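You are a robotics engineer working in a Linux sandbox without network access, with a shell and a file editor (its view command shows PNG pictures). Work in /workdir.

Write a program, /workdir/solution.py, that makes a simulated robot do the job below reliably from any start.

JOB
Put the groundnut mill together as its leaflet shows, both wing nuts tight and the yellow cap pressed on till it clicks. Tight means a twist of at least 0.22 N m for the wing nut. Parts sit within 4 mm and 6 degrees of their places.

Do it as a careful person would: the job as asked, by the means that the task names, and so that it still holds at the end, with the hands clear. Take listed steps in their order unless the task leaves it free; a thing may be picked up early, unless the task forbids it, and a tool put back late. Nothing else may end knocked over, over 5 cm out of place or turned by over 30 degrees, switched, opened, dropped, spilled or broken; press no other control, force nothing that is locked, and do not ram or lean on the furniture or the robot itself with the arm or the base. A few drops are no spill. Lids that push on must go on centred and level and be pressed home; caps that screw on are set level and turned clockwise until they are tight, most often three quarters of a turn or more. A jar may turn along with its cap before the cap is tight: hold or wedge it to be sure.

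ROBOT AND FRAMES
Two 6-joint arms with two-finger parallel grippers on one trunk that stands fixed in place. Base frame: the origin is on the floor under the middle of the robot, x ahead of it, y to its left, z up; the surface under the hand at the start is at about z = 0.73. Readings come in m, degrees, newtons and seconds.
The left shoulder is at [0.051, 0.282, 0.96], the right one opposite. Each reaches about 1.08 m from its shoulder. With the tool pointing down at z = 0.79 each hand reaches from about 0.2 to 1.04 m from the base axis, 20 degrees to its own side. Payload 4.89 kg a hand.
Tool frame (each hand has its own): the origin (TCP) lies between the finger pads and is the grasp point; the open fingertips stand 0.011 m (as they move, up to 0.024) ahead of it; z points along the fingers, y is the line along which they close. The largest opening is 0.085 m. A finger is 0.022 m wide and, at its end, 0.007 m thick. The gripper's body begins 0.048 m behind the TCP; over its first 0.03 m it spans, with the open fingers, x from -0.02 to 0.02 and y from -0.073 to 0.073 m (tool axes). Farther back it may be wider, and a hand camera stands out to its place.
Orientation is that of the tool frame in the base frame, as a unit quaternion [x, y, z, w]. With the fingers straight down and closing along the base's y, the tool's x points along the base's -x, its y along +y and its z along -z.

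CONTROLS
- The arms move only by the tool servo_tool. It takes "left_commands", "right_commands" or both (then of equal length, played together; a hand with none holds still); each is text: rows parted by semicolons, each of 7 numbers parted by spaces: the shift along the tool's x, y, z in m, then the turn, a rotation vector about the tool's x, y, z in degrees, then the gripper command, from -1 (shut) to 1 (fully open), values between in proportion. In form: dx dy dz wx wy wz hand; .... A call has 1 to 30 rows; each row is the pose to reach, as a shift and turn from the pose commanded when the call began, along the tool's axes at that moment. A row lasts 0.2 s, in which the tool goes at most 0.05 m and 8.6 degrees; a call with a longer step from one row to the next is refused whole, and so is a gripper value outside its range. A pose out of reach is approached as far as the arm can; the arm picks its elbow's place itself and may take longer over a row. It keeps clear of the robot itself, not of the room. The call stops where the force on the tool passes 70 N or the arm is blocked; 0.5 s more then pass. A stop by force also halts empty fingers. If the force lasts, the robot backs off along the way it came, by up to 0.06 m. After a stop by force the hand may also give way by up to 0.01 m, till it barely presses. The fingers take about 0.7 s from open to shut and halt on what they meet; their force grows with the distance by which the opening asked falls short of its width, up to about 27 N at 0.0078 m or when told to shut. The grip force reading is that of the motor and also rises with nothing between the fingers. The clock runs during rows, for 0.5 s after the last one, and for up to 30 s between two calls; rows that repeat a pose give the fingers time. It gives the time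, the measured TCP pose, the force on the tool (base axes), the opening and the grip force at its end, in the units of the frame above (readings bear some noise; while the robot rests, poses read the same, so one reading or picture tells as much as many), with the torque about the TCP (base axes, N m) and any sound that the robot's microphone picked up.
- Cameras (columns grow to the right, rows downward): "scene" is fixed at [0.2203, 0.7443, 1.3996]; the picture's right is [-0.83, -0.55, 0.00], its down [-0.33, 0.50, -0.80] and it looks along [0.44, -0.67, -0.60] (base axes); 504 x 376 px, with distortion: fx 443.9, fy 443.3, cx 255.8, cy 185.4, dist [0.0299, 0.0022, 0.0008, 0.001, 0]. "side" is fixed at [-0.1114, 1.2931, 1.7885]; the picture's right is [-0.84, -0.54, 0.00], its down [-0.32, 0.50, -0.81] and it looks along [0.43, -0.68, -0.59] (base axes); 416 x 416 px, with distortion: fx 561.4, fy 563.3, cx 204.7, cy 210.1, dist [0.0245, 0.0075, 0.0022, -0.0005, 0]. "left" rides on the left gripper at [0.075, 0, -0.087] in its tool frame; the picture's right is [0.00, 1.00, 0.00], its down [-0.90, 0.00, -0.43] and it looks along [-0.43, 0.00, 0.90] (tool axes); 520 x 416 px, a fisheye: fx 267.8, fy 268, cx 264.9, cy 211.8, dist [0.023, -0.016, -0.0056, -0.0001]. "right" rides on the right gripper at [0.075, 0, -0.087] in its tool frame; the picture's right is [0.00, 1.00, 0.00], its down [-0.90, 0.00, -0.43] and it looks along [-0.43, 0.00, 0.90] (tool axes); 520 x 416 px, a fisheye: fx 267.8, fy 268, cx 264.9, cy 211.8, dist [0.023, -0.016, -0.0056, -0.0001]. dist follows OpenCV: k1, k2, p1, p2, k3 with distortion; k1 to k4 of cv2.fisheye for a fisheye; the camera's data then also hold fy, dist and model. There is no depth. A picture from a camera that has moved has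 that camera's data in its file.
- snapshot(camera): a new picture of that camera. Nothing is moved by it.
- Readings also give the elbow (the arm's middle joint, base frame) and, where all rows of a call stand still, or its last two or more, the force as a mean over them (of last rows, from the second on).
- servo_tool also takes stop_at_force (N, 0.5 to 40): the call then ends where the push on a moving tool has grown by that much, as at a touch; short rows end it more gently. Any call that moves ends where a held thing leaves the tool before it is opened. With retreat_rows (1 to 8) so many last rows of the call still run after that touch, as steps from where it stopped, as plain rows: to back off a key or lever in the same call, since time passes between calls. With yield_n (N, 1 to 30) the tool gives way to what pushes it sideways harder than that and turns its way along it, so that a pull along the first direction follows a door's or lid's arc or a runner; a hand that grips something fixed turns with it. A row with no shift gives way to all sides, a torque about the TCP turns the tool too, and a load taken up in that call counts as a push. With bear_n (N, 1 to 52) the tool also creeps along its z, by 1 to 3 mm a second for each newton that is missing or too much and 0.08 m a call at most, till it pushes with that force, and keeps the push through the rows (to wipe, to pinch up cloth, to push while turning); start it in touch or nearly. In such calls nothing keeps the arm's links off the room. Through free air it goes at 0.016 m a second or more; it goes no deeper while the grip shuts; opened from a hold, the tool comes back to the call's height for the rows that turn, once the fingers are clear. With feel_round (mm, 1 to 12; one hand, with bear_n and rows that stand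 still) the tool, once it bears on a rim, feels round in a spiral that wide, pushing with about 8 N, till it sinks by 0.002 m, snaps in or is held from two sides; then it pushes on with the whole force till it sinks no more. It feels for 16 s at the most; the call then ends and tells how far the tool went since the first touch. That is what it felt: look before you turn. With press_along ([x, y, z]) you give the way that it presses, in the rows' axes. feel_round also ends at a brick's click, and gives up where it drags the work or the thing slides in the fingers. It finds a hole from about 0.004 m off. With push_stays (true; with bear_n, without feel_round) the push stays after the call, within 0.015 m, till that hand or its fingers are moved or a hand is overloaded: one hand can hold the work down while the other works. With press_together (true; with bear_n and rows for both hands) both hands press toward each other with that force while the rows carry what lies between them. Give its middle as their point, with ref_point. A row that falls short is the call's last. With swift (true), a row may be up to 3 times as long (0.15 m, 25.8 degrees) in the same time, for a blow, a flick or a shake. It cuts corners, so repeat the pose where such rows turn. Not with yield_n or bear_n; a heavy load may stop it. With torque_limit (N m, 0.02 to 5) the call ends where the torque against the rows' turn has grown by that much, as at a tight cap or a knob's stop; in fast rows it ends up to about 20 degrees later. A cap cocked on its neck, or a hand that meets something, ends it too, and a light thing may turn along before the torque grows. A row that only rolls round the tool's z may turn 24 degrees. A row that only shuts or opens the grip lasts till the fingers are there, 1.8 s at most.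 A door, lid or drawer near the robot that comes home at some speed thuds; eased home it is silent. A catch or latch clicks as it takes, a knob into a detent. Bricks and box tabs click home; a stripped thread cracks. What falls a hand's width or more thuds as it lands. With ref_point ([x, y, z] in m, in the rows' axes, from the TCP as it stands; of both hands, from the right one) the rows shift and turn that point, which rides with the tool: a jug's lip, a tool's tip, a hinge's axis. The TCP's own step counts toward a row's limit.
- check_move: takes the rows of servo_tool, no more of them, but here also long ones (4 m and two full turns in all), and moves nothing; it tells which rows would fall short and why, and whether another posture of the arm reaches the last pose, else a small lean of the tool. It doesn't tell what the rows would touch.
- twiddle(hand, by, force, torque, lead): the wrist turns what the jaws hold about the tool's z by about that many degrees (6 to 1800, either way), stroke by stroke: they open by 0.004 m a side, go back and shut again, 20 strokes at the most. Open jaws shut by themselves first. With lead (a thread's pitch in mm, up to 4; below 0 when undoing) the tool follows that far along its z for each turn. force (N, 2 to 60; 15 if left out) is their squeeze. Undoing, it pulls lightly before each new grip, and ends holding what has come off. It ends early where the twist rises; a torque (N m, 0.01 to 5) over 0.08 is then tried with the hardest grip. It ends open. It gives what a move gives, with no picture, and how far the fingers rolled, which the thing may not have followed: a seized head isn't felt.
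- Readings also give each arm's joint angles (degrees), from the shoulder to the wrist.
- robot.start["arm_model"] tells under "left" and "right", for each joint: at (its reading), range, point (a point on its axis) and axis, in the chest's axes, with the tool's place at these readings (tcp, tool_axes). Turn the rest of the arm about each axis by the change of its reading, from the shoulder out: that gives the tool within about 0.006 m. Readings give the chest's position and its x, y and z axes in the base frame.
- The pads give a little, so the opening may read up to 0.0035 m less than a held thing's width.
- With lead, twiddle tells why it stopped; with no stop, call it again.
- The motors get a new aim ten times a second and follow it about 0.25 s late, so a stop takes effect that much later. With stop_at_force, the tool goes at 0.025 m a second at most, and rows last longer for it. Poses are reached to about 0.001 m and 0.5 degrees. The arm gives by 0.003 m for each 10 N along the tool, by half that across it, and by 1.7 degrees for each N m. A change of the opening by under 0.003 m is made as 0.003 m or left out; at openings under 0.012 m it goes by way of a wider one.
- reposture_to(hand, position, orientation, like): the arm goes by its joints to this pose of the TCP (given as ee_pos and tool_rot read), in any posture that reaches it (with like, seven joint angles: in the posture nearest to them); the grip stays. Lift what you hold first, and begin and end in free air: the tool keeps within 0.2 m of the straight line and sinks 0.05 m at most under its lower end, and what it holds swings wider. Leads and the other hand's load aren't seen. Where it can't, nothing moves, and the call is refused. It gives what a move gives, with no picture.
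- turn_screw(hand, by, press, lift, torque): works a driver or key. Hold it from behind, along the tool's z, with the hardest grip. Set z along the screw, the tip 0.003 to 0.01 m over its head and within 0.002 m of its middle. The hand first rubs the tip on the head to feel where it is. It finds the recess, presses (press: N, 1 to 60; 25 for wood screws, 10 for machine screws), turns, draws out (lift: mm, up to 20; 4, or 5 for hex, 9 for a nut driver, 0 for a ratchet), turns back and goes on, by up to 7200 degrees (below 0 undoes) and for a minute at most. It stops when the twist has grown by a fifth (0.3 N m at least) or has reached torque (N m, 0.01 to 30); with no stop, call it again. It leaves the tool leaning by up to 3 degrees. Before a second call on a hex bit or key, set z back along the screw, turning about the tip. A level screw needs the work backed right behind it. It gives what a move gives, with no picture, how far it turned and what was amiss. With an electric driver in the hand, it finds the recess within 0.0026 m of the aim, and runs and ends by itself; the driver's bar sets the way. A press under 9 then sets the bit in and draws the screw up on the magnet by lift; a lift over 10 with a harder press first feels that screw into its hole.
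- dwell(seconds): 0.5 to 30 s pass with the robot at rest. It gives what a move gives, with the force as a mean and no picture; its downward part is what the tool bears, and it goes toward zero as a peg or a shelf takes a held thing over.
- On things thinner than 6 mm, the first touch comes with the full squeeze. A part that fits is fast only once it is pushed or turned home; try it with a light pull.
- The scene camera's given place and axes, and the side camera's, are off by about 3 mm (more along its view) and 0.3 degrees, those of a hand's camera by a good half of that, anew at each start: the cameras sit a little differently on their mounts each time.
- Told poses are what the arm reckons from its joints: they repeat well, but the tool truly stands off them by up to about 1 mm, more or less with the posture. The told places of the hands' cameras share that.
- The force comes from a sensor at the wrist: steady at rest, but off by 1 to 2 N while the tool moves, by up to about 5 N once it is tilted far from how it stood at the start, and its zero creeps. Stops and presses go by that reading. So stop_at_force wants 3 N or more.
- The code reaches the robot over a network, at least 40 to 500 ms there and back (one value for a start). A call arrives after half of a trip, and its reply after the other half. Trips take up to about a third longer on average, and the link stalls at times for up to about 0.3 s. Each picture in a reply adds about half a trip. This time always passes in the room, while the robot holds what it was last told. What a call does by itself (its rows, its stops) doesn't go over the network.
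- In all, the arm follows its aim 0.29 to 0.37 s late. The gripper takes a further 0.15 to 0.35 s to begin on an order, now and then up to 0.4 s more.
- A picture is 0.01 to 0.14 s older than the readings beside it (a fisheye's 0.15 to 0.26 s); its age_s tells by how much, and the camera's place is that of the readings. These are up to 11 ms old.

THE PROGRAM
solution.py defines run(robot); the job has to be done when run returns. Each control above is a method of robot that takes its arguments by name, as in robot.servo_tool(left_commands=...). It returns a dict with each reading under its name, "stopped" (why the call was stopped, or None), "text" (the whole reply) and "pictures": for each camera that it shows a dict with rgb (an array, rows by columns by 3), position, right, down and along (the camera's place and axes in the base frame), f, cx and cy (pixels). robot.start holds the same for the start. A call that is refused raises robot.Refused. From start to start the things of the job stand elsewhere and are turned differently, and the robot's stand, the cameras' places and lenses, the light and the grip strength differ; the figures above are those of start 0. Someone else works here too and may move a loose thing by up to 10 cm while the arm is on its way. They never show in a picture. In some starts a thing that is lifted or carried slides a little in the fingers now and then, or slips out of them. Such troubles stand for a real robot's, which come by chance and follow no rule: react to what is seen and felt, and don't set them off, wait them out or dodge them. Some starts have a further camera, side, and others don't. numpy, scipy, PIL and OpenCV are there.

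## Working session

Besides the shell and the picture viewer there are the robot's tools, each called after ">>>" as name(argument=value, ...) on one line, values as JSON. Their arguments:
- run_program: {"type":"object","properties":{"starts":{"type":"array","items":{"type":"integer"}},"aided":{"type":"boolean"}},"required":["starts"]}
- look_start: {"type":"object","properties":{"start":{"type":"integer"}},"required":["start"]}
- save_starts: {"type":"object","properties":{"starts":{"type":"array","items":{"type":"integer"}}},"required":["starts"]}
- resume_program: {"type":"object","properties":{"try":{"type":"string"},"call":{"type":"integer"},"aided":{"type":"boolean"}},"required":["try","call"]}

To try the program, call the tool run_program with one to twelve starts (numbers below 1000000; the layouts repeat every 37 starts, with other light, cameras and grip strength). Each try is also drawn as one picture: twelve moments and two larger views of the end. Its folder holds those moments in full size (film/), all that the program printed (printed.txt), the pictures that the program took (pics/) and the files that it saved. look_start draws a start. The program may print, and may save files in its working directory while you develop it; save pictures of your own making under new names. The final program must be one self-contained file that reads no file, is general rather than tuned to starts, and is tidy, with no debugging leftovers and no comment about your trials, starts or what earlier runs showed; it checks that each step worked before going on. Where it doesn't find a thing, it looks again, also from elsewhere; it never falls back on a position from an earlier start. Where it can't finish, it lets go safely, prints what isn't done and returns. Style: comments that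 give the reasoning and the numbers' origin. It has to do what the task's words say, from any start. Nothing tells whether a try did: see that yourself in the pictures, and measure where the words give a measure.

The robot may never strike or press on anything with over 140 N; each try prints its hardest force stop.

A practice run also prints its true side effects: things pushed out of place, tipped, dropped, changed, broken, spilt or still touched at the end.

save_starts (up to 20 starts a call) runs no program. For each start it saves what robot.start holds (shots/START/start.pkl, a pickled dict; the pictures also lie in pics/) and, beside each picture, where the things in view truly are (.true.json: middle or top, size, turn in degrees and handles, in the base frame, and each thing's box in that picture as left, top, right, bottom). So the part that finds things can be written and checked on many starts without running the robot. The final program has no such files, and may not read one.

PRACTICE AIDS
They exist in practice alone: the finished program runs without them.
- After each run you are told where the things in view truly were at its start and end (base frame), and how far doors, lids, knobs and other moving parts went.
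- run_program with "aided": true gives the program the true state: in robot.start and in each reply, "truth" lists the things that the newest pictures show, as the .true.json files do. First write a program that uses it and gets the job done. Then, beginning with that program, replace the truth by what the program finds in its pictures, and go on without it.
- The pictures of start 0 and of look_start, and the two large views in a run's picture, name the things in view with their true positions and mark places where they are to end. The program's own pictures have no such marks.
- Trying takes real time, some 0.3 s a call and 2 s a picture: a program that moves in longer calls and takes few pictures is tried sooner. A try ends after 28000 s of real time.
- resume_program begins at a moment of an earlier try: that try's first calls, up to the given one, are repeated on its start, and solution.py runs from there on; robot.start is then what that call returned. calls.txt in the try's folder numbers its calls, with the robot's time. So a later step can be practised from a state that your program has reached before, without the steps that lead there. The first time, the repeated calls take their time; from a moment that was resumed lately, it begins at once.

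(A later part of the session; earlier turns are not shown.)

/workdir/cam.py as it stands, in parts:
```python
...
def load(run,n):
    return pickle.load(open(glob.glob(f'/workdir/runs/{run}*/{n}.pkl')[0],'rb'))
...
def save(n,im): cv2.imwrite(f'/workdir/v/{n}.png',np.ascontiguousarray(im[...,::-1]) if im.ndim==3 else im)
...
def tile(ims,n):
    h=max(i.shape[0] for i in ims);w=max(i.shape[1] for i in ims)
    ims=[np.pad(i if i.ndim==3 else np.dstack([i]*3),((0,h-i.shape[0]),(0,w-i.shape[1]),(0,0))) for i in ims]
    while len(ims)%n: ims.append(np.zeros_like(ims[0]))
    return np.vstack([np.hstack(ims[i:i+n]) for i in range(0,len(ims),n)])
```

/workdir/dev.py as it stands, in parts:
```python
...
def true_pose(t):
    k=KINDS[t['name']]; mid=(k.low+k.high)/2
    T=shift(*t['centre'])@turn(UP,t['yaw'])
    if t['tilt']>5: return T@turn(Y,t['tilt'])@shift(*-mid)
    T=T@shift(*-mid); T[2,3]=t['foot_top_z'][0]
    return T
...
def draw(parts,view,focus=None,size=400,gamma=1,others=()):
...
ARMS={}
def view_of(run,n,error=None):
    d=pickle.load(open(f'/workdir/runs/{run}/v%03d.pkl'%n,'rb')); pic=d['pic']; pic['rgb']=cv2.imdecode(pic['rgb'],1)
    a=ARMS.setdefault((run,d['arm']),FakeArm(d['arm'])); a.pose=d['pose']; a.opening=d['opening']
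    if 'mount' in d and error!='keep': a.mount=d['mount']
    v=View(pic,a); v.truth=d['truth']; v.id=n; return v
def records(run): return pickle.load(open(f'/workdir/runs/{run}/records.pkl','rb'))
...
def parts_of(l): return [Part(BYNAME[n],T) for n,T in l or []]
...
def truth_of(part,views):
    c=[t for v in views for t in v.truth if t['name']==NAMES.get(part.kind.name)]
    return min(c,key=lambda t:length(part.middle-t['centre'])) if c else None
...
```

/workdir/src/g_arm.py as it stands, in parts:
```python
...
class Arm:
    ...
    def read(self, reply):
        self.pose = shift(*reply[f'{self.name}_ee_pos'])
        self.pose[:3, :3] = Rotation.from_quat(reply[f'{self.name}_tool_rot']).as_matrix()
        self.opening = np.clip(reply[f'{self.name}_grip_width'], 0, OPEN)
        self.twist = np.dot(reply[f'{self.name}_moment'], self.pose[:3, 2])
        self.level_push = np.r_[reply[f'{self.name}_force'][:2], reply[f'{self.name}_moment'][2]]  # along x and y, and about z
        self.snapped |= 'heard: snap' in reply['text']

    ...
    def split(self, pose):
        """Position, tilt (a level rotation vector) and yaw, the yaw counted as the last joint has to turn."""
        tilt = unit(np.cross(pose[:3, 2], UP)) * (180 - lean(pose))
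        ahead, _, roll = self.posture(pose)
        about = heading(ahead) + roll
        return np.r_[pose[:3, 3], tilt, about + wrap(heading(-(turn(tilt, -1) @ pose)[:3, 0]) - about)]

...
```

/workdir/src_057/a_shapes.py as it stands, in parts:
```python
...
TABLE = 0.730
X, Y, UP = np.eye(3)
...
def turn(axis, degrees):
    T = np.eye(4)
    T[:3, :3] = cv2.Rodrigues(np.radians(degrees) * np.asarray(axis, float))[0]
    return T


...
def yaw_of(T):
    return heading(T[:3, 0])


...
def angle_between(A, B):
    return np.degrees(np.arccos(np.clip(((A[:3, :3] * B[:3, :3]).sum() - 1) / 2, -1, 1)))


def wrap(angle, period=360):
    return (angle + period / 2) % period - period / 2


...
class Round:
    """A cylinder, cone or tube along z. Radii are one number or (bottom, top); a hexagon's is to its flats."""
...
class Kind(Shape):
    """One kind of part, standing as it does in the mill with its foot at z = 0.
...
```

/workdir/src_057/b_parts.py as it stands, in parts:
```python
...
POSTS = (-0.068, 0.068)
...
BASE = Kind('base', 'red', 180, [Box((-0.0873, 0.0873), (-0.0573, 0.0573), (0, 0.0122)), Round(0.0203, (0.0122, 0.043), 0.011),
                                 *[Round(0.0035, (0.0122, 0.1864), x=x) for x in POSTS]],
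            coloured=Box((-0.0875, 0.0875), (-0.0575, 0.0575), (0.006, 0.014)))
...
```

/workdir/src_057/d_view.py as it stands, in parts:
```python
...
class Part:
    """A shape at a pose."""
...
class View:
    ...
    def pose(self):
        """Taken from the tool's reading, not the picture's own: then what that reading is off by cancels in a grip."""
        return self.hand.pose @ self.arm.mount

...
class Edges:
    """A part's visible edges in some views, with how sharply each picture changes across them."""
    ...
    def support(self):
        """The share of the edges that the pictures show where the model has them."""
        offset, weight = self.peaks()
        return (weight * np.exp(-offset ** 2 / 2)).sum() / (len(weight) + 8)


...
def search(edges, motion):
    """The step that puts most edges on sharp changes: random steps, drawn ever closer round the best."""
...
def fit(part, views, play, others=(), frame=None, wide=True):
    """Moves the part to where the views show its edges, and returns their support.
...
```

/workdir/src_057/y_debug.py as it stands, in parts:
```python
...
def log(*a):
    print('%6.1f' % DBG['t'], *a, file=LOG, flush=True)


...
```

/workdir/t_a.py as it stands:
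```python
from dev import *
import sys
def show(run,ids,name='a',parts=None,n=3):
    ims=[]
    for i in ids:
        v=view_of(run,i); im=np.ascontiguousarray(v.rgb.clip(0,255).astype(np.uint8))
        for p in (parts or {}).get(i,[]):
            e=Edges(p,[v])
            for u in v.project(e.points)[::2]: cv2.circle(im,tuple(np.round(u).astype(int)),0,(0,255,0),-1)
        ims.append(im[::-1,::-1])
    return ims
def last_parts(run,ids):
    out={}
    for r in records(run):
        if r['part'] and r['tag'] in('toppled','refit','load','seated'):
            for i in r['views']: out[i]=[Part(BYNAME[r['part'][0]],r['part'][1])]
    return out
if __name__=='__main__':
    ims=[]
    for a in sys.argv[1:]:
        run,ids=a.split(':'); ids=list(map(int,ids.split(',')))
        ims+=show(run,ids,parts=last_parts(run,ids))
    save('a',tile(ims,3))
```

```bash
cd /workdir; cat > t_mill.py <<'EOF'
import re,glob,numpy as np,collections
rows=[]
for f in sorted(glob.glob('runs/05[0-7]*/log.txt')):
    seat=None; arm=None
    for l in open(f):
        m=re.search(r'STEP \d+ \w+ (\d+)',l)
        if m: seat=int(m[1])
        m=re.search(r'^ *[\d.]+ +\. \d+ ([lr]) ',l)
        if m: arm=m[1]
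        m=re.search(r'^ *([\d.]+) (MILL|TARGET) base.*sup ([\d.]+) moved \[(.*?)\].*ERR \[(.*?)\] yaw (\S+).* \[([\d, ]+)\]',l)
        if m: rows.append((f.split('/')[1],float(m[1]),m[2],seat,arm,float(m[3]),np.array(m[4].split(),float),np.array(m[5].split(),float),float(m[6]),m[7]))
for tag in ('MILL','TARGET'):
  for seat in range(16):
    r=[x for x in rows if x[2]==tag and x[3]==seat]
    if not r: continue
    E=np.array([[*x[7][:2],x[8]] for x in r]); d=np.hypot(E[:,0],E[:,1])
    print(tag,seat,len(r),'sup %.2f'%np.median([x[5] for x in r]),'mean',E.mean(0).round(2),'sd',E.std(0).round(2),'>1.8: %d'%(d>1.8).sum(),'max %.1f'%d.max())
for x in rows:
    if x[2]=='MILL' and np.hypot(*x[7][:2])>2: print(x)
EOF
python3 t_mill.py | cut -c1-200; python3 t_a.py 057_start450:104,105,109,110
```

```text
MILL 0 72 sup 0.48 mean [-0.04  0.09 -0.15] sd [0.49 0.62 0.38] >1.8: 0 max 1.8
MILL 1 49 sup 0.47 mean [-0.08  0.12 -0.11] sd [0.41 0.63 0.34] >1.8: 1 max 2.1
MILL 2 50 sup 0.47 mean [ 0.05  0.05 -0.26] sd [0.43 0.58 0.36] >1.8: 1 max 2.0
MILL 3 35 sup 0.46 mean [ 0.05  0.09 -0.15] sd [0.47 0.66 0.32] >1.8: 0 max 1.7
MILL 4 36 sup 0.45 mean [ 0.14  0.2  -0.2 ] sd [0.44 0.8  0.39] >1.8: 1 max 1.8
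MILL 5 37 sup 0.44 mean [ 0.26  0.22 -0.21] sd [0.52 0.76 0.39] >1.8: 2 max 2.0
MILL 6 34 sup 0.40 mean [ 0.1   0.01 -0.12] sd [0.49 0.7  0.37] >1.8: 0 max 1.6
MILL 7 30 sup 0.41 mean [ 0.17  0.08 -0.04] sd [0.47 0.66 0.35] >1.8: 1 max 2.2
MILL 8 36 sup 0.40 mean [ 0.11  0.19 -0.06] sd [0.53 0.87 0.34] >1.8: 2 max 3.0
MILL 9 36 sup 0.40 mean [ 0.22 -0.01 -0.03] sd [0.52 0.78 0.36] >1.8: 2 max 2.5
MILL 10 49 sup 0.40 mean [0.13 0.26 0.08] sd [0.64 0.71 0.32] >1.8: 3 max 2.4
MILL 11 54 sup 0.38 mean [-0.2  -0.06  0.06] sd [0.91 0.81 0.43] >1.8: 8 max 4.0
MILL 12 64 sup 0.38 mean [-0.04 -0.01  0.  ] sd [0.86 0.73 0.28] >1.8: 5 max 3.3
MILL 13 82 sup 0.39 mean [0.09 0.   0.11] sd [0.54 0.74 0.47] >1.8: 3 max 2.1
MILL 14 29 sup 0.39 mean [ 0.06 -0.18  0.11] sd [0.63 0.77 0.48] >1.8: 1 max 2.3
MILL 15 56 sup 0.40 mean [ 0.12 -0.06  0.05] sd [0.61 0.74 0.5 ] >1.8: 1 max 1.8
TARGET 0 32 sup 0.41 mean [-0.05  0.19 -0.04] sd [0.75 0.63 0.29] >1.8: 0 max 1.7
TARGET 1 31 sup 0.41 mean [-0.2   0.16 -0.01] sd [0.53 0.67 0.39] >1.8: 0 max 1.6
TARGET 2 30 sup 0.47 mean [-0.23 -0.04  0.03] sd [0.7  0.75 0.31] >1.8: 1 max 2.0
TARGET 3 30 sup 0.46 mean [-0.14  0.07  0.02] sd [0.59 0.78 0.41] >1.8: 1 max 2.1
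TARGET 4 30 sup 0.47 mean [-0.5  -0.17  0.03] sd [0.73 1.   0.3 ] >1.8: 5 max 2.5
TARGET 5 30 sup 0.51 mean [-0.16 -0.38 -0.12] sd [0.68 1.08 0.35] >1.8: 9 max 2.2
TARGET 6 30 sup 0.45 mean [-0.27 -0.13 -0.  ] sd [0.74 0.94 0.33] >1.8: 3 max 2.5
TARGET 7 31 sup 0.39 mean [ 0.3  -0.15 -0.05] sd [1.03 0.96 0.31] >1.8: 8 max 2.7
TARGET 8 24 sup 0.24 mean [ 0.14 -0.02 -0.17] sd [0.95 1.27 0.38] >1.8: 7 max 4.3
TARGET 9 30 sup 0.41 mean [ 0.27  0.09 -0.07] sd [0.56 0.81 0.36] >1.8: 2 max 2.4
TARGET 10 29 sup 0.43 mean [-0.03 -0.17  0.03] sd [0.89 0.84 0.37] >1.8: 3 max 2.7
TARGET 11 38 sup 0.39 mean [ 0.22 -0.36  0.13] sd [0.73 0.93 0.4 ] >1.8: 7 max 2.3
TARGET 12 28 sup 0.44 mean [-0.37 -0.32  0.01] sd [0.77 0.99 0.31] >1.8: 5 max 2.7
TARGET 13 27 sup 0.43 mean [ 0.09 -0.14 -0.01] sd [0.75 0.67 0.34] >1.8: 1 max 2.1
TARGET 14 27 sup 0.50 mean [-0.19 -0.49 -0.08] sd [0.73 0.67 0.32] >1.8: 2 max 2.1
TARGET 15 27 sup 0.45 mean [-0.   -0.19  0.08] sd [0.66 0.91 0.35] >1.8: 2 max 2.3
('050_start421', 1487.2, 'MILL', 14, 'l', 0.38, array([ 0.1, -1.3,  0. ]), array([-0. , -2.3,  0.2]), 0.2, '113, 114')
('050_start433', 595.8, 'MILL', 7, 'l', 0.36, array([-0. , -0.8,  0. ]), array([ 1. , -2. ,  0.2]), -1.0, '66, 67')
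('050_start433', 1103.1, 'MILL', 12, 'l', 0.34, array([ 0.4, -0.3,  0. ]), array([ 1.8, -0.9,  0.2]), -0.4, '96, 97')
('052_start449', 239.5, 'MILL', 1, 'l', 0.41, array([0.1, 0.3, 0. ]), array([0.1, 2.1, 0.2]), -0.5, '33, 34')
('052_start449', 282.7, 'MILL', 2, 'l', 0.35, array([ 0.2, -0.1,  0. ]), array([0.3, 2. , 0.2]), -0.8, '37, 38')
('052_start449', 900.5, 'MILL', 8, 'l', 0.32, array([0.6, 1.2, 0. ]), array([-0.1,  2.2,  0.2]), -0.6, '121, 122')
('052_start449', 957.3, 'MILL', 8, 'l', 0.32, array([0.3, 0.7, 0. ]), array([0.3, 3. , 0.2]), -0.4, '125, 126')
('052_start449', 1015.4, 'MILL', 9, 'l', 0.32, array([-0.3, -0.4,  0. ]), array([-0. ,  2.5,  0.2]), -0.3, '129, 130')
('052_start449', 1201.2, 'MILL', 11, 'l', 0.31, array([0.7, 0.7, 0. ]), array([-0.1,  2. ,  0.2]), 0.2, '160, 161')
('052_start449', 1496.5, 'MILL', 12, 'l', 0.31, array([0.2, 0.6, 0. ]), array([-0.2,  2. ,  0.2]), -0.0, '172, 173')
('052_start449', 1637.9, 'MILL', 13, 'l', 0.3, array([-0.5,  1.1,  0. ]), array([-0.1,  2.1,  0.2]), -0.1, '199, 200')
('052_start455', 938.7, 'MILL', 12, 'r', 0.39, array([-2.1,  0.9,  0. ]), array([-2.2,  1. ,  0.2]), -0.4, '108, 109')
('052_start455', 991.0, 'MILL', 12, 'r', 0.36, array([-0.3,  0. ,  0. ]), array([-2.6,  1. ,  0.2]), -0.5, '113, 114')
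('052_start455', 1193.4, 'MILL', 12, 'r', 0.33, array([-0.5,  0.1,  0. ]), array([-3.1,  1.1,  0.2]), 0.4, '115, 116')
('057_start447', 1038.9, 'MILL', 13, 'l', 0.34, array([-0.6, -0. ,  0. ]), array([-0.9, -1.8,  0.2]), -0.3, '89, 90')
('057_start450', 989.8, 'MILL', 10, 'r', 0.33, array([-2.4,  0.5,  0. ]), array([-2.3, -0.7,  0.2]), 0.7, '109, 110')
('057_start450', 1072.9, 'MILL', 11, 'r', 0.33, array([-0.1, -0.3,  0. ]), array([-2.4, -0.9,  0.2]), 0.3, '118, 119')
('057_start450', 1128.2, 'MILL', 11, 'r', 0.38, array([-0.4, -0. ,  0. ]), array([-2.7, -0.9,  0.2]), 0.8, '124, 125')
('057_start450', 1341.0, 'MILL', 11, 'r', 0.38, array([-3.2, -0.2,  0. ]), array([-3.9, -0.8,  0.2]), -0.0, '176, 177')
```

View /workdir/v/a.png

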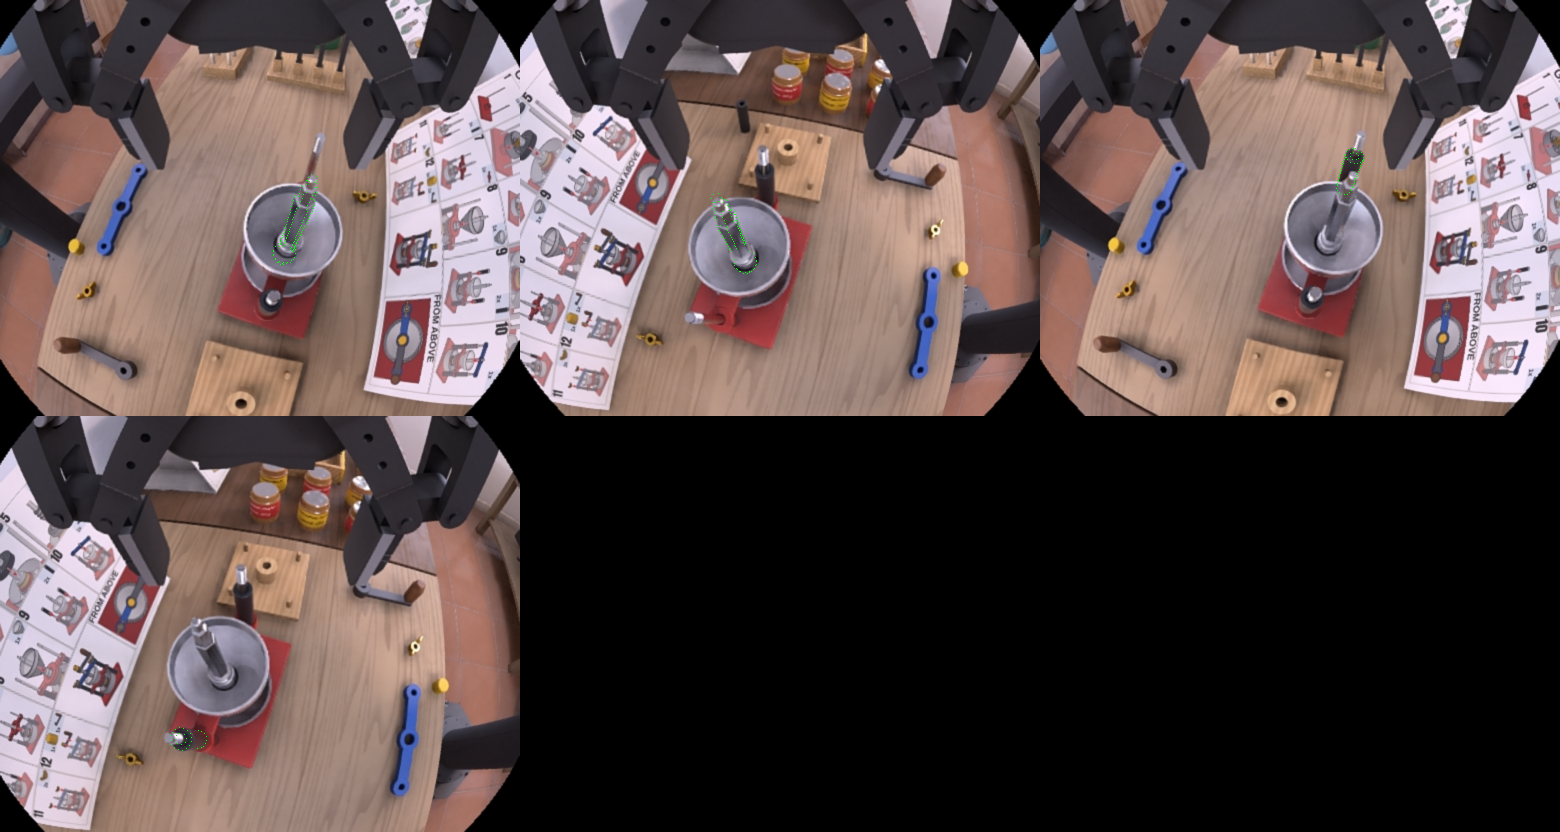

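```bash
cd /workdir; sed -n 60,148p src/y_debug.py | cut -c1-220
```

```text
    if tag == 'survey':
        DBG['survey'] = [types.SimpleNamespace(truth=v.truth) for v in views]
    if tag == 'found':
        job = k['job']
        for p in job.parts:
            msg += '\n          %s %s lean %.0f %s' % (p.kind.name, p.middle, lean(p.pose), versus(p, DBG['survey']))
        msg += '\n          hemmed ' + str([(p.kind.name, p.middle.round(3)) for p in job.hemmed_in])
        DBG['job'] = job
    for key in ('why', 'miss', 'colour', 'foot', 'through', 'turned', 'zero', 'clicked', 'top'):
        if key in k:
            msg += ' %s %s' % (key, round(k[key], 4) if isinstance(k[key], float) else k[key])
    log(tag.upper(), msg, [v.id for v in views][:4] or '', 'cpu %.0f' % time.process_time())
    job = DBG.get('job')
    DBG['records'].append(dict(tag=tag, t=DBG['t'], views=[v.id for v in views], part=part and (part.kind.name, part.pose), before=k.get('before'), support=k.get('support'), extra={a: b for a, b in k.items() if isinstanc
                               mill=job and [(p.kind.name, p.pose) for p in job.mill], loose=job and [(p.kind.name, p.pose) for p in job.loose + job.holder],
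                               surfaces=job.surfaces.astype(np.float32) if tag == 'found' else None))


RESUME = None
DEFAULTS = {}
STOP_AT = None
STATES = {}


def freeze(o):
    if isinstance(o, Kind): return ('#kind', o.name)
    if isinstance(o, Part): return ('#part', id(o), o.kind.name, o.pose.copy(), o.studied)
    if isinstance(o, Arm): return ('#arm', o.name)
    if isinstance(o, (list, set)): return type(o)(freeze(x) for x in o)
    return copy.deepcopy(o) if isinstance(o, np.random.Generator) else o


def checkpoint(job, step):
    calls = DBG['calls'] + DBG['n']
    STATES[calls] = dict(job={k: freeze(v) if k != 'first_look' else ([], []) for k, v in vars(job).items()}, step=step.__name__, dbg={k: DBG[k] for k in ('t', 'n', 'calls')},
                         arms=[{k: freeze(v) for k, v in vars(a).items() if k != 'robot'} for a in job.arms])
    if STOP_AT is not None and job.done >= STOP_AT:
        raise GiveUp('test ends')
    if step.__name__ == 'recover' or len(job.mill) <= job.done + 1 or job.seat.kind in (NUT, CAP):
        log('STEP', calls, step.__name__, job.done, job.seat.kind.name)


def resumed(job, step):
    return getattr(job, RESUME['step']) if RESUME else step


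real_init = Job.__init__


def thawing_init(job, robot):
    if not RESUME:
        return real_init(job, robot)
    kinds = {k.name: k for k in globals().values() if isinstance(k, Kind)}
    arms, parts = {n: Arm.__new__(Arm) for n in ('left', 'right')}, {}

    def thaw(o):
        if isinstance(o, tuple) and o and isinstance(o[0], str):
            if o[0] == '#kind': return kinds[o[1]]
            if o[0] == '#arm': return arms[o[1]]
            p = parts.setdefault(o[1], Part(kinds[o[2]], o[3])); p.studied = o[4]
            return p
        return type(o)(thaw(x) for x in o) if isinstance(o, (list, set)) else o
    for d in RESUME['arms']:
        vars(arms[d['name']]).update({k: thaw(v) for k, v in d.items()}, robot=robot)
    vars(job).update({k: thaw(v) for k, v in RESUME['job'].items()})
    DBG.update(RESUME['dbg'], job=job, survey=[])
    views = []
    for d in RESUME['first'][0]:
        d['pic']['rgb'] = cv2.imdecode(d['pic']['rgb'], 1)
        views.append(View(d['pic'], arms[d['arm']]))
        views[-1].hand = Part(gripper(d['opening']), d['pose'])
    job.first_look = views, [Part(kinds[n], T) for n, T in RESUME['first'][1]]
    for k, v in DEFAULTS.items():
        vars(job).setdefault(k, v)


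Job.__init__ = thawing_init
real_run = run


def run(robot):
    try:
        real_run(robot)
    except BaseException:
        log(traceback.format_exc())
        print(traceback.format_exc()[-600:])
    pickle.dump(DBG['records'], open('records.pkl', 'wb'))
    pickle.dump(STATES, open('states.pkl', 'wb'))
    log('END', resource.getrusage(0).ru_maxrss // 1024, 'MB')
```

```bash
cd /workdir; cat > t_mill2.py <<'EOF'
from dev import *
TIPS=Kind('tips','steel',180,[Round(0.0035,(0.150,0.1864),x=x) for x in POSTS])
def variants(before,V,others):
    out={}
    def base(play=0.002):
        b=Part(BASE,before); s=fit(b,V,(play,play,0,0,0,400*play),others); return b,s
    b,s=base(); out['now']=b.pose,s
    for name,play in (('tips1',(0.001,0.001,0,0,0,0.4)),):
        t=Part(TIPS,b.pose); s=fit(t,V,play,others); out[name]=t.pose,s
    t=Part(TIPS,b.pose); s=fit(t,V,(0.001,0.001,0.001,0,0,0.4),others); out['tipsz']=t.pose,s
    b,s=base(0.0007); out['narrow']=b.pose,s
    return out
res=[]
for run in sys.argv[2:]:
    for r in records(run):
        if r['tag']!='mill' or len(r['views'])!=2: continue
        V=[view_of(run,n) for n in r['views']]; mill=parts_of(r['mill']); t=truth_of(mill[0],V)
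        if t is None: continue
        o=variants(r['before'],V,mill[1:])
        res.append(dict(run=run,t=r['t'],arm=V[0].arm.name,n=len(mill),views=r['views'],**{k:np.r_[(T[:2,3]-t['centre'][:2])*1000,wrap(yaw_of(T)-t['yaw'],180),s,(T[2,3]-TABLE)*1000] for k,(T,s) in o.items()}))
    ARMS.clear()
pickle.dump(res,open(sys.argv[1],'wb'))
EOF
ls -d runs/05[0-7]_* | sed 's#runs/##' > o1.txt; wc -l o1.txt
(time python3 t_mill2.py m0.pkl $(sed -n '1~2p' o1.txt)) 2>&1 | tail -4 & python3 t_mill2.py m1.pkl $(sed -n '2~2p' o1.txt); wait
cat > t_mill3.py <<'EOF'
import pickle,numpy as np,collections
np.set_printoptions(precision=2,suppress=True,linewidth=200)
R=pickle.load(open('m0.pkl','rb'))+pickle.load(open('m1.pkl','rb'))
keys=[k for k in R[0] if k not in('run','t','arm','n','views')]
for lo,hi in ((1,5),(6,9),(10,12),(13,17)):
  for k in keys:
    G=collections.defaultdict(list)
    for r in R: G[r['run'],r['arm']].append(r[k])
    r_=[r for r in R if lo<=r['n']<=hi]
    E=np.array([r[k] for r in r_]); D=np.array([r[k]-np.median(G[r['run'],r['arm']],0) for r in r_])
    d=np.hypot(*E[:,:2].T)
    print(lo,hi,k.ljust(7),len(E),'mean',E.mean(0),'sd',E.std(0),'own sd',D.std(0)[:3],'>1.8',(d>1.8).sum(),'max %.1f'%d.max())
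EOF
python3 t_mill3.py
```

```text
36 o1.txt

real	0m44.137s
user	0m42.663s
sys	0m0.238sTraceback (most recent call last):
  File "/workdir/t_mill2.py", line 15, in <module>
    for r in records(run):
             ~~~~~~~^^^^^
  File "/workdir/dev.py", line 50, in records
    def records(run): return pickle.load(open(f'/workdir/runs/{run}/records.pkl','rb'))
                                         ~~~~^^^^^^^^^^^^^^^^^^^^^^^^^^^^^^^^^^^^^^^^^
FileNotFoundError: [Errno 2] No such file or directory: '/workdir/runs/054_start451/records.pkl'
Traceback (most recent call last):
  File "/workdir/t_mill3.py", line 3, in <module>
    R=pickle.load(open('m0.pkl','rb'))+pickle.load(open('m1.pkl','rb'))
                  ~~~~^^^^^^^^^^^^^^^
FileNotFoundError: [Errno 2] No such file or directory: 'm0.pkl'
```

```bash
cd /workdir; ls -d runs/05[0127]_* | sed 's#runs/##' > o1.txt; wc -l o1.txt
python3 t_mill2.py m0.pkl $(sed -n '1~2p' o1.txt) & python3 t_mill2.py m1.pkl $(sed -n '2~2p' o1.txt); wait; python3 t_mill3.py
```

```text
32 o1.txt
1 5 now     191 mean [ 0.04  0.1  -0.17  0.47  0.  ] sd [0.45 0.65 0.36 0.06 0.  ] own sd [0.27 0.33 0.26] >1.8 3 max 2.1
1 5 tips1   191 mean [ 0.23  0.21 -0.13  0.43  0.  ] sd [0.5  0.66 0.39 0.05 0.  ] own sd [0.33 0.42 0.3 ] >1.8 5 max 2.0
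1 5 tipsz   191 mean [ 0.23  0.23 -0.12  0.43 -0.18] sd [0.49 0.61 0.39 0.05 0.66] own sd [0.32 0.36 0.3 ] >1.8 3 max 2.1
1 5 narrow  191 mean [ 0.03  0.09 -0.18  0.47  0.  ] sd [0.44 0.65 0.36 0.06 0.  ] own sd [0.26 0.32 0.26] >1.8 3 max 2.1
6 9 now     131 mean [ 0.15  0.13 -0.15  0.43  0.  ] sd [0.47 0.77 0.38 0.06 0.  ] own sd [0.26 0.4  0.25] >1.8 4 max 2.3
6 9 tips1   131 mean [ 0.37  0.26 -0.13  0.42  0.  ] sd [0.46 0.7  0.36 0.05 0.  ] own sd [0.3  0.36 0.23] >1.8 5 max 2.1
6 9 tipsz   131 mean [ 0.38  0.27 -0.14  0.42 -0.4 ] sd [0.46 0.68 0.37 0.05 0.56] own sd [0.3  0.36 0.23] >1.8 5 max 2.1
6 9 narrow  131 mean [ 0.14  0.16 -0.15  0.42  0.  ] sd [0.48 0.75 0.37 0.06 0.  ] own sd [0.29 0.4  0.24] >1.8 3 max 2.3
10 12 now     124 mean [0.07 0.07 0.03 0.4  0.  ] sd [0.75 0.77 0.38 0.06 0.  ] own sd [0.53 0.33 0.3 ] >1.8 10 max 4.0
10 12 tips1   124 mean [ 0.2   0.23 -0.03  0.42  0.  ] sd [0.78 0.67 0.44 0.06 0.  ] own sd [0.62 0.36 0.37] >1.8 7 max 3.8
10 12 tipsz   124 mean [ 0.19  0.23 -0.03  0.43 -0.29] sd [0.81 0.66 0.43 0.06 0.66] own sd [0.64 0.33 0.38] >1.8 7 max 4.2
10 12 narrow  124 mean [0.13 0.07 0.02 0.4  0.  ] sd [0.63 0.78 0.34 0.06 0.  ] own sd [0.43 0.3  0.26] >1.8 9 max 3.0
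13 17 now     246 mean [ 0.07 -0.06  0.06  0.39  0.  ] sd [0.65 0.75 0.44 0.06 0.  ] own sd [0.43 0.44 0.35] >1.8 13 max 3.3
13 17 tips1   246 mean [ 0.24  0.08 -0.08  0.46  0.  ] sd [0.6  0.78 0.45 0.06 0.  ] own sd [0.53 0.45 0.37] >1.8 14 max 2.2
13 17 tipsz   246 mean [ 0.24  0.09 -0.07  0.47 -0.55] sd [0.61 0.78 0.44 0.06 0.71] own sd [0.55 0.46 0.37] >1.8 12 max 2.2
13 17 narrow  246 mean [ 0.08 -0.07  0.07  0.39  0.  ] sd [0.64 0.74 0.41 0.06 0.  ] own sd [0.41 0.44 0.34] >1.8 13 max 3.2
```

```bash
cd /workdir; cat >> t_mill3.py <<'EOF'
for r in R:
    if np.hypot(*r['now'][:2])>2.1 or np.hypot(*r['tipsz'][:2])>2.1: print(r['run'],r['t'],r['arm'],r['n'],r['views'],*[(k,r[k]) for k in keys])
EOF
python3 t_mill3.py | tail -n +17 | sed 's/array//g'; cat > t_m.py <<'EOF'
from dev import *
run='057_start450'; r=[r for r in records(run) if r['tag']=='mill' and r['views']==[109,110]][0]
V=[view_of(run,n) for n in r['views']]; mill=parts_of(r['mill']); b=parts_of([r['part']])[0]
t=Part(BASE,true_pose(truth_of(b,V))); t.pose=t.pose@turn(UP,180*(angle_between(t.pose,b.pose)>90))
print(Edges(t,V,mill[1:]).support(),Edges(b,V,mill[1:]).support())
save('a',tile([draw([p],v,size=700,others=mill[1:]) for p in (b,Part(BASE,r['before'])) for v in V],2))
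EOF
python3 t_m.py
```

```text
050_start421 1487.2 left 16 [113, 114] ('now', ([-0.05, -2.3 ,  0.18,  0.38,  0.  ])) ('tips1', ([-0.36, -1.72,  0.5 ,  0.37,  0.  ])) ('tipsz', ([-0.1 , -1.57,  0.3 ,  0.38,  0.02])) ('narrow', ([-0.04, -2.17,  0.21,  0.38,  0.  ]))
052_start449 900.5 left 9 [121, 122] ('now', ([-0.06,  2.25, -0.63,  0.32,  0.  ])) ('tips1', ([-0.02,  1.93, -0.65,  0.36,  0.  ])) ('tipsz', ([-0.02,  1.98, -0.66,  0.37, -0.49])) ('narrow', ([-0.04,  1.74, -0.56,  0.32,  0.  ]))
052_start449 957.3 left 10 [125, 126] ('now', ([ 0.27,  2.95, -0.42,  0.32,  0.  ])) ('tips1', ([ 0.42,  1.65, -0.49,  0.36,  0.  ])) ('tipsz', ([ 0.4 ,  1.68, -0.48,  0.37, -0.44])) ('narrow', ([ 0.26,  2.89, -0.46,  0.32,  0.  ]))
052_start449 1015.4 left 11 [129, 130] ('now', ([-0.03,  2.53, -0.27,  0.32,  0.  ])) ('tips1', ([ 0.13,  1.84, -0.25,  0.34,  0.  ])) ('tipsz', ([ 0.16,  2.03, -0.29,  0.35, -0.21])) ('narrow', ([-0.  ,  2.54, -0.29,  0.32,  0.  ]))
052_start449 1822.6 left 15 [230, 231] ('now', ([-0.25,  1.66,  0.06,  0.31,  0.  ])) ('tips1', ([ 0.17,  2.07, -0.43,  0.39,  0.  ])) ('tipsz', ([ 0.14,  2.17, -0.43,  0.41, -0.66])) ('narrow', ([-0.2 ,  1.79, -0.03,  0.32,  0.  ]))
052_start455 938.7 right 13 [108, 109] ('now', ([-2.21,  0.96, -0.38,  0.39,  0.  ])) ('tips1', ([-0.08,  1.45, -0.61,  0.55,  0.  ])) ('tipsz', ([-0.04,  1.46, -0.66,  0.56, -0.94])) ('narrow', ([-1.81,  0.99, -0.31,  0.38,  0.  ]))
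052_start455 991.0 right 14 [113, 114] ('now', ([-2.56,  1.01, -0.46,  0.36,  0.  ])) ('tips1', ([-0.37,  1.73, -0.79,  0.51,  0.  ])) ('tipsz', ([-0.21,  1.66, -0.63,  0.52, -0.86])) ('narrow', ([-2.54,  1.02, -0.45,  0.37,  0.  ]))
052_start455 1193.4 right 14 [115, 116] ('now', ([-3.07,  1.08,  0.36,  0.33,  0.  ])) ('tips1', ([-1.18,  1.52, -0.38,  0.49,  0.  ])) ('tipsz', ([-0.99,  1.48, -0.22,  0.51, -0.73])) ('narrow', ([-2.99,  1.08,  0.41,  0.33,  0.  ]))
050_start433 595.8 left 9 [66, 67] ('now', ([ 0.97, -2.  , -1.04,  0.36,  0.  ])) ('tips1', ([ 0.97, -1.5 , -0.81,  0.38,  0.  ])) ('tipsz', ([ 0.95, -1.38, -0.88,  0.39, -0.47])) ('narrow', ([ 0.86, -1.9 , -1.18,  0.36,  0.  ]))
050_start433 1508.3 left 17 [116, 117] ('now', ([ 0.38, -0.79,  0.83,  0.36,  0.  ])) ('tips1', ([-1.44, -1.67,  0.46,  0.43,  0.  ])) ('tipsz', ([-1.33, -1.68,  0.37,  0.43, -0.21])) ('narrow', ([ 0.05, -0.89,  0.61,  0.35,  0.  ]))
052_start464 1208.4 right 12 [133, 134] ('now', ([-1.86,  0.15,  0.29,  0.39,  0.  ])) ('tips1', ([-2.13,  0.37,  0.18,  0.41,  0.  ])) ('tipsz', ([-2.22,  0.32,  0.24,  0.43,  1.2 ])) ('narrow', ([-1.81,  0.07,  0.12,  0.4 ,  0.  ]))
052_start464 2037.8 left 17 [169, 170] ('now', ([ 1.66,  0.34, -0.13,  0.41,  0.  ])) ('tips1', ([ 2.1 ,  0.12, -0.22,  0.46,  0.  ])) ('tipsz', ([ 2.11,  0.23, -0.27,  0.45, -0.84])) ('narrow', ([ 1.56,  0.39, -0.05,  0.41,  0.  ]))
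057_start450 989.8 right 12 [109, 110] ('now', ([-2.27, -0.65,  0.66,  0.33,  0.  ])) ('tips1', ([-1.69,  0.63,  1.57,  0.37,  0.  ])) ('tipsz', ([-1.78,  0.88,  1.52,  0.4 , -1.82])) ('narrow', ([ 0.38, -1.13,  0.13,  0.32,  0.  ]))
057_start450 1072.9 right 12 [118, 119] ('now', ([-2.35, -0.91,  0.29,  0.33,  0.  ])) ('tips1', ([-3.12, -1.19,  1.9 ,  0.24,  0.  ])) ('tipsz', ([-3.05, -0.47,  1.86,  0.29, -1.97])) ('narrow', ([-2.41, -0.96,  0.29,  0.33,  0.  ]))
057_start450 1128.2 right 12 [124, 125] ('now', ([-2.74, -0.94,  0.84,  0.38,  0.  ])) ('tips1', ([-2.97,  0.28,  0.89,  0.34,  0.  ])) ('tipsz', ([-2.84,  0.31,  1.  ,  0.37, -1.9 ])) ('narrow', ([-2.84, -0.98,  0.71,  0.38,  0.  ]))
057_start450 1341.0 right 12 [176, 177] ('now', ([-3.89, -0.83, -0.03,  0.38,  0.  ])) ('tips1', ([-3.81, -0.44,  0.24,  0.4 ,  0.  ])) ('tipsz', ([-4.18, -0.58,  0.08,  0.38, -0.82])) ('narrow', ([ 0.  , -1.21, -0.47,  0.32,  0.  ]))
0.3041325128457388 0.32833178157896703
```

View /workdir/v/a.png

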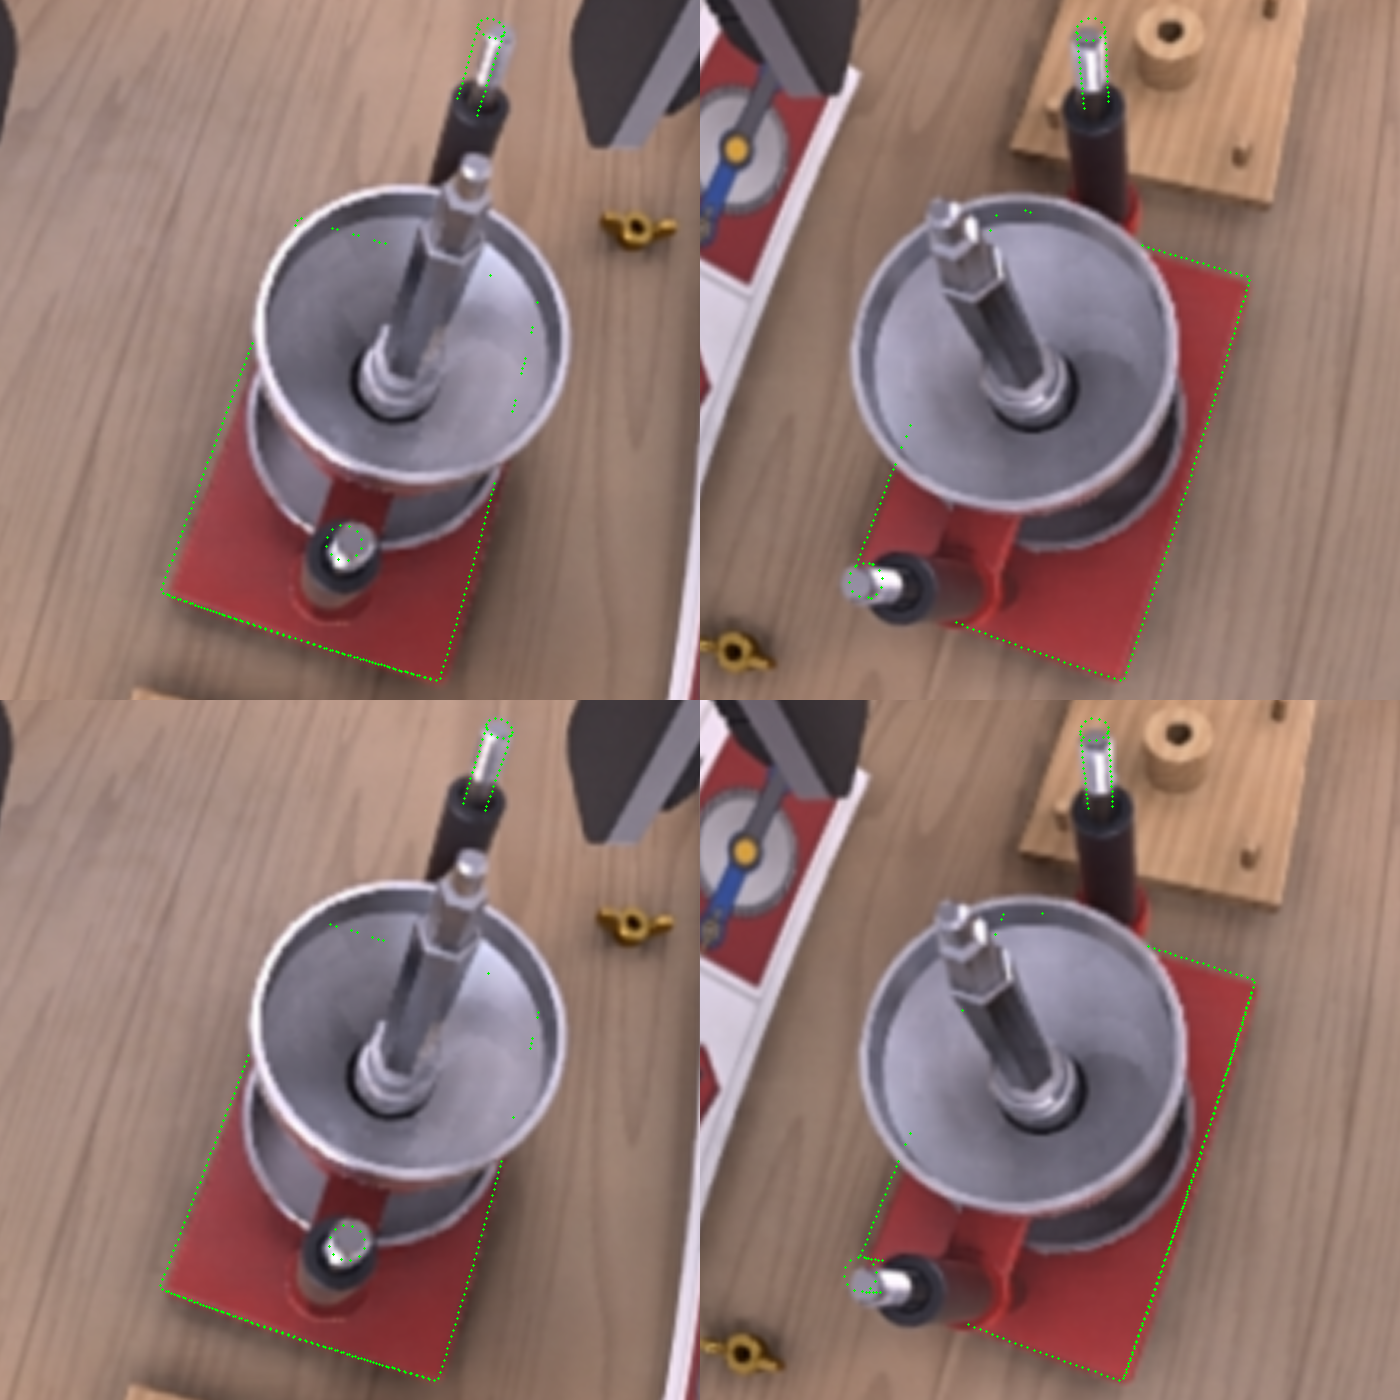

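```bash
cd /workdir; python3 - <<'EOF'
s=open('t_mill2.py').read()
a,b=s.index('def variants'),s.index('res=[]')
s=s[:a]+'''def mean_pose(ps):
    T=ps[0].copy(); T=T@turn(UP,np.mean([wrap(yaw_of(p)-yaw_of(T)) for p in ps])); T[:3,3]=np.mean([p[:3,3] for p in ps],0); return T
def variants(before,V,others):
    out={}
    def base(V,play=0.002,start=before,kind=BASE,z=0,**k):
        b=Part(kind,start); s=fit(b,V,(play,play,z,0,0,400*play),others,**k); return b.pose,s
    out['now']=base(V)
    f=[base([v]) for v in V]; out['avg']=mean_pose([p for p,s in f]),min(s for p,s in f)
    g=[base([v],0.001,out['now'][0]) for v in V]; out['avg2']=mean_pose([p for p,s in g]),min(s for p,s in g)
    g=[base([v],0.001,p,TIPS) for v,(p,s) in zip(V,f)]; out['avgtips']=mean_pose([p for p,s in g]),min(s for p,s in g)
    g=[base([v],0.002,z=0.0015) for v in V]; out['avgz']=mean_pose([p for p,s in g]),min(s for p,s in g)
    return out
'''+s[b:]
open('t_mill2.py','w').write(s)
s=open('t_mill3.py').read().replace("r['tipsz']","r['avg']"); open('t_mill3.py','w').write(s)
EOF
python3 t_mill2.py m0.pkl $(sed -n '1~2p' o1.txt) & python3 t_mill2.py m1.pkl $(sed -n '2~2p' o1.txt); wait; python3 t_mill3.py | sed 's/array//g;s/[(),]//g'
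```

```text
1 5 now     191 mean [ 0.04  0.1  -0.17  0.47  0.  ] sd [0.45 0.65 0.36 0.06 0.  ] own sd [0.27 0.33 0.26] >1.8 3 max 2.1
1 5 avg     191 mean [-0.08  0.11  0.06  0.47  0.  ] sd [0.47 0.57 0.31 0.05 0.  ] own sd [0.26 0.23 0.2 ] >1.8 1 max 1.8
1 5 avg2    191 mean [-0.08  0.12  0.05  0.47  0.  ] sd [0.47 0.57 0.31 0.05 0.  ] own sd [0.25 0.23 0.19] >1.8 3 max 1.8
1 5 avgtips 191 mean [0.15 0.21 0.01 0.4  0.  ] sd [0.46 0.58 0.33 0.05 0.  ] own sd [0.31 0.31 0.27] >1.8 0 max 1.8
1 5 avgz    191 mean [-0.11  0.    0.08  0.49 -1.11] sd [0.48 0.59 0.3  0.05 0.66] own sd [0.26 0.23 0.19] >1.8 1 max 1.9
6 9 now     131 mean [ 0.15  0.13 -0.15  0.43  0.  ] sd [0.47 0.77 0.38 0.06 0.  ] own sd [0.26 0.4  0.25] >1.8 4 max 2.3
6 9 avg     131 mean [0.04 0.16 0.03 0.42 0.  ] sd [0.48 0.64 0.32 0.06 0.  ] own sd [0.26 0.24 0.14] >1.8 0 max 1.7
6 9 avg2    131 mean [0.05 0.16 0.02 0.42 0.  ] sd [0.48 0.64 0.32 0.06 0.  ] own sd [0.25 0.23 0.14] >1.8 0 max 1.8
6 9 avgtips 131 mean [0.26 0.21 0.03 0.39 0.  ] sd [0.44 0.63 0.34 0.06 0.  ] own sd [0.27 0.28 0.2 ] >1.8 1 max 1.9
6 9 avgz    131 mean [ 0.    0.06  0.05  0.43 -0.85] sd [0.48 0.65 0.32 0.06 0.61] own sd [0.26 0.24 0.13] >1.8 0 max 1.7
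10 12 now     124 mean [0.07 0.07 0.03 0.4  0.  ] sd [0.75 0.77 0.38 0.06 0.  ] own sd [0.53 0.33 0.3 ] >1.8 10 max 4.0
10 12 avg     124 mean [-0.04  0.1  -0.    0.39  0.  ] sd [0.7  0.73 0.35 0.05 0.  ] own sd [0.53 0.26 0.23] >1.8 4 max 4.4
10 12 avg2    124 mean [0.   0.09 0.06 0.39 0.  ] sd [0.66 0.72 0.34 0.05 0.  ] own sd [0.44 0.24 0.18] >1.8 6 max 4.3
10 12 avgtips 124 mean [ 0.06  0.23 -0.04  0.39  0.  ] sd [0.72 0.72 0.39 0.06 0.  ] own sd [0.58 0.39 0.3 ] >1.8 5 max 4.2
10 12 avgz    124 mean [-0.07  0.07  0.01  0.4  -0.45] sd [0.73 0.72 0.38 0.05 0.62] own sd [0.56 0.25 0.25] >1.8 5 max 4.4
13 17 now     246 mean [ 0.07 -0.06  0.06  0.39  0.  ] sd [0.65 0.75 0.44 0.06 0.  ] own sd [0.43 0.44 0.35] >1.8 13 max 3.3
13 17 avg     246 mean [ 0.02  0.04 -0.07  0.39  0.  ] sd [0.54 0.65 0.37 0.05 0.  ] own sd [0.39 0.31 0.29] >1.8 4 max 2.3
13 17 avg2    246 mean [ 0.04  0.02 -0.05  0.39  0.  ] sd [0.5  0.64 0.34 0.05 0.  ] own sd [0.33 0.31 0.24] >1.8 2 max 2.2
13 17 avgtips 246 mean [ 0.23  0.08 -0.11  0.4   0.  ] sd [0.56 0.81 0.43 0.06 0.  ] own sd [0.5  0.56 0.35] >1.8 13 max 3.3
13 17 avgz    246 mean [-0.   -0.   -0.04  0.4  -0.69] sd [0.55 0.67 0.38 0.05 0.7 ] own sd [0.41 0.32 0.29] >1.8 5 max 2.2
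050_start421 1487.2 left 16 [113 114] 'now' [-0.05 -2.3   0.18  0.38  0.  ] 'avg' [-0.26 -0.47  0.19  0.35  0.  ] 'avg2' [-0.25 -0.51  0.16  0.34  0.  ] 'avgtips' [-0.2  -0.01  0.38  0.4   0.  ] 'avgz' [-0.24 -0.58  0.28  0.36 -1.52]
051_start436 746.4 right 12 [76 77] 'now' [-0.34  0.57  0.06  0.32  0.  ] 'avg' [-3.09  1.86 -0.23  0.28  0.  ] 'avg2' [-0.04  0.71  0.04  0.29  0.  ] 'avgtips' [-2.28  3.01 -0.32  0.24  0.  ] 'avgz' [-3.06  1.83 -0.23  0.28 -0.22]
051_start436 852.0 right 14 [86 87] 'now' [-1.66  0.4  -0.01  0.32  0.  ] 'avg' [-2.09  0.89  0.6   0.23  0.  ] 'avg2' [-0.71  0.49 -0.09  0.3   0.  ] 'avgtips' [-1.68  0.96  0.89  0.28  0.  ] 'avgz' [-1.93  0.98  0.69  0.24 -1.08]
052_start449 900.5 left 9 [121 122] 'now' [-0.06  2.25 -0.63  0.32  0.  ] 'avg' [-0.24  1.73 -0.23  0.3   0.  ] 'avg2' [-0.23  1.76 -0.27  0.31  0.  ] 'avgtips' [-0.32  1.34 -0.62  0.33  0.  ] 'avgz' [-0.34  1.7  -0.18  0.31 -0.83]
052_start449 957.3 left 10 [125 126] 'now' [ 0.27  2.95 -0.42  0.32  0.  ] 'avg' [ 0.1   1.64 -0.14  0.35  0.  ] 'avg2' [ 0.13  1.87 -0.16  0.35  0.  ] 'avgtips' [ 0.29  1.28 -0.63  0.35  0.  ] 'avgz' [ 0.12  1.67 -0.14  0.35  0.3 ]
052_start449 1015.4 left 11 [129 130] 'now' [-0.03  2.53 -0.27  0.32  0.  ] 'avg' [-0.07  2.01 -0.31  0.33  0.  ] 'avg2' [-0.1   2.04 -0.36  0.33  0.  ] 'avgtips' [ 0.09  1.44 -0.15  0.29  0.  ] 'avgz' [-0.19  2.05 -0.32  0.33 -0.52]
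052_start449 1496.5 left 14 [172 173] 'now' [-0.24  2.02 -0.01  0.31  0.  ] 'avg' [-0.24  2.15 -0.46  0.31  0.  ] 'avg2' [-0.15  2.17 -0.39  0.31  0.  ] 'avgtips' [ 0.28  2.28 -0.46  0.34  0.  ] 'avgz' [-0.21  2.   -0.39  0.31  0.61]
052_start455 938.7 right 13 [108 109] 'now' [-2.21  0.96 -0.38  0.39  0.  ] 'avg' [-0.66  0.98  0.05  0.41  0.  ] 'avg2' [-0.66  0.97  0.03  0.41  0.  ] 'avgtips' [-0.37  0.87  0.06  0.47  0.  ] 'avgz' [-0.66  0.97  0.04  0.41 -0.16]
052_start455 991.0 right 14 [113 114] 'now' [-2.56  1.01 -0.46  0.36  0.  ] 'avg' [-0.92  1.01 -0.12  0.41  0.  ] 'avg2' [-0.93  1.   -0.16  0.4   0.  ] 'avgtips' [-0.76  0.79 -0.26  0.5   0.  ] 'avgz' [-0.92  1.02 -0.12  0.41 -0.11]
052_start455 1193.4 right 14 [115 116] 'now' [-3.07  1.08  0.36  0.33  0.  ] 'avg' [-1.34  1.05  0.71  0.36  0.  ] 'avg2' [-1.38  1.04  0.67  0.36  0.  ] 'avgtips' [-0.93  0.8   0.73  0.48  0.  ] 'avgz' [-1.32  1.05  0.71  0.36 -0.74]
050_start433 595.8 left 9 [66 67] 'now' [ 0.97 -2.   -1.04  0.36  0.  ] 'avg' [ 0.53 -0.97 -0.41  0.43  0.  ] 'avg2' [ 0.52 -0.97 -0.45  0.43  0.  ] 'avgtips' [ 0.17 -0.89 -0.2   0.4   0.  ] 'avgz' [ 0.51 -1.01 -0.41  0.44 -0.01]
057_start450 989.8 right 12 [109 110] 'now' [-2.27 -0.65  0.66  0.33  0.  ] 'avg' [-0.67 -0.24  0.19  0.42  0.  ] 'avg2' [-0.64 -0.16  0.23  0.42  0.  ] 'avgtips' [-0.42  0.73  0.16  0.41  0.  ] 'avgz' [-0.7  -0.47  0.26  0.44 -1.37]
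057_start450 1072.9 right 12 [118 119] 'now' [-2.35 -0.91  0.29  0.33  0.  ] 'avg' [-0.53 -0.65  0.14  0.39  0.  ] 'avg2' [-0.56 -0.68  0.14  0.39  0.  ] 'avgtips' [-2.36 -0.6   1.11  0.28  0.  ] 'avgz' [-0.57 -0.67  0.15  0.39 -1.61]
057_start450 1128.2 right 12 [124 125] 'now' [-2.74 -0.94  0.84  0.38  0.  ] 'avg' [-1.38 -0.79  0.14  0.4   0.  ] 'avg2' [-2.73 -0.75  0.9   0.36  0.  ] 'avgtips' [-1.18  0.41 -0.18  0.42  0.  ] 'avgz' [-1.95 -0.65  0.27  0.37 -0.54]
057_start450 1341.0 right 12 [176 177] 'now' [-3.89 -0.83 -0.03  0.38  0.  ] 'avg' [-4.36 -0.53 -0.42  0.36  0.  ] 'avg2' [-4.29 -0.58 -0.28  0.36  0.  ] 'avgtips' [-4.19 -0.36 -0.72  0.31  0.  ] 'avgz' [-4.36 -0.55 -0.38  0.36 -0.58]
```

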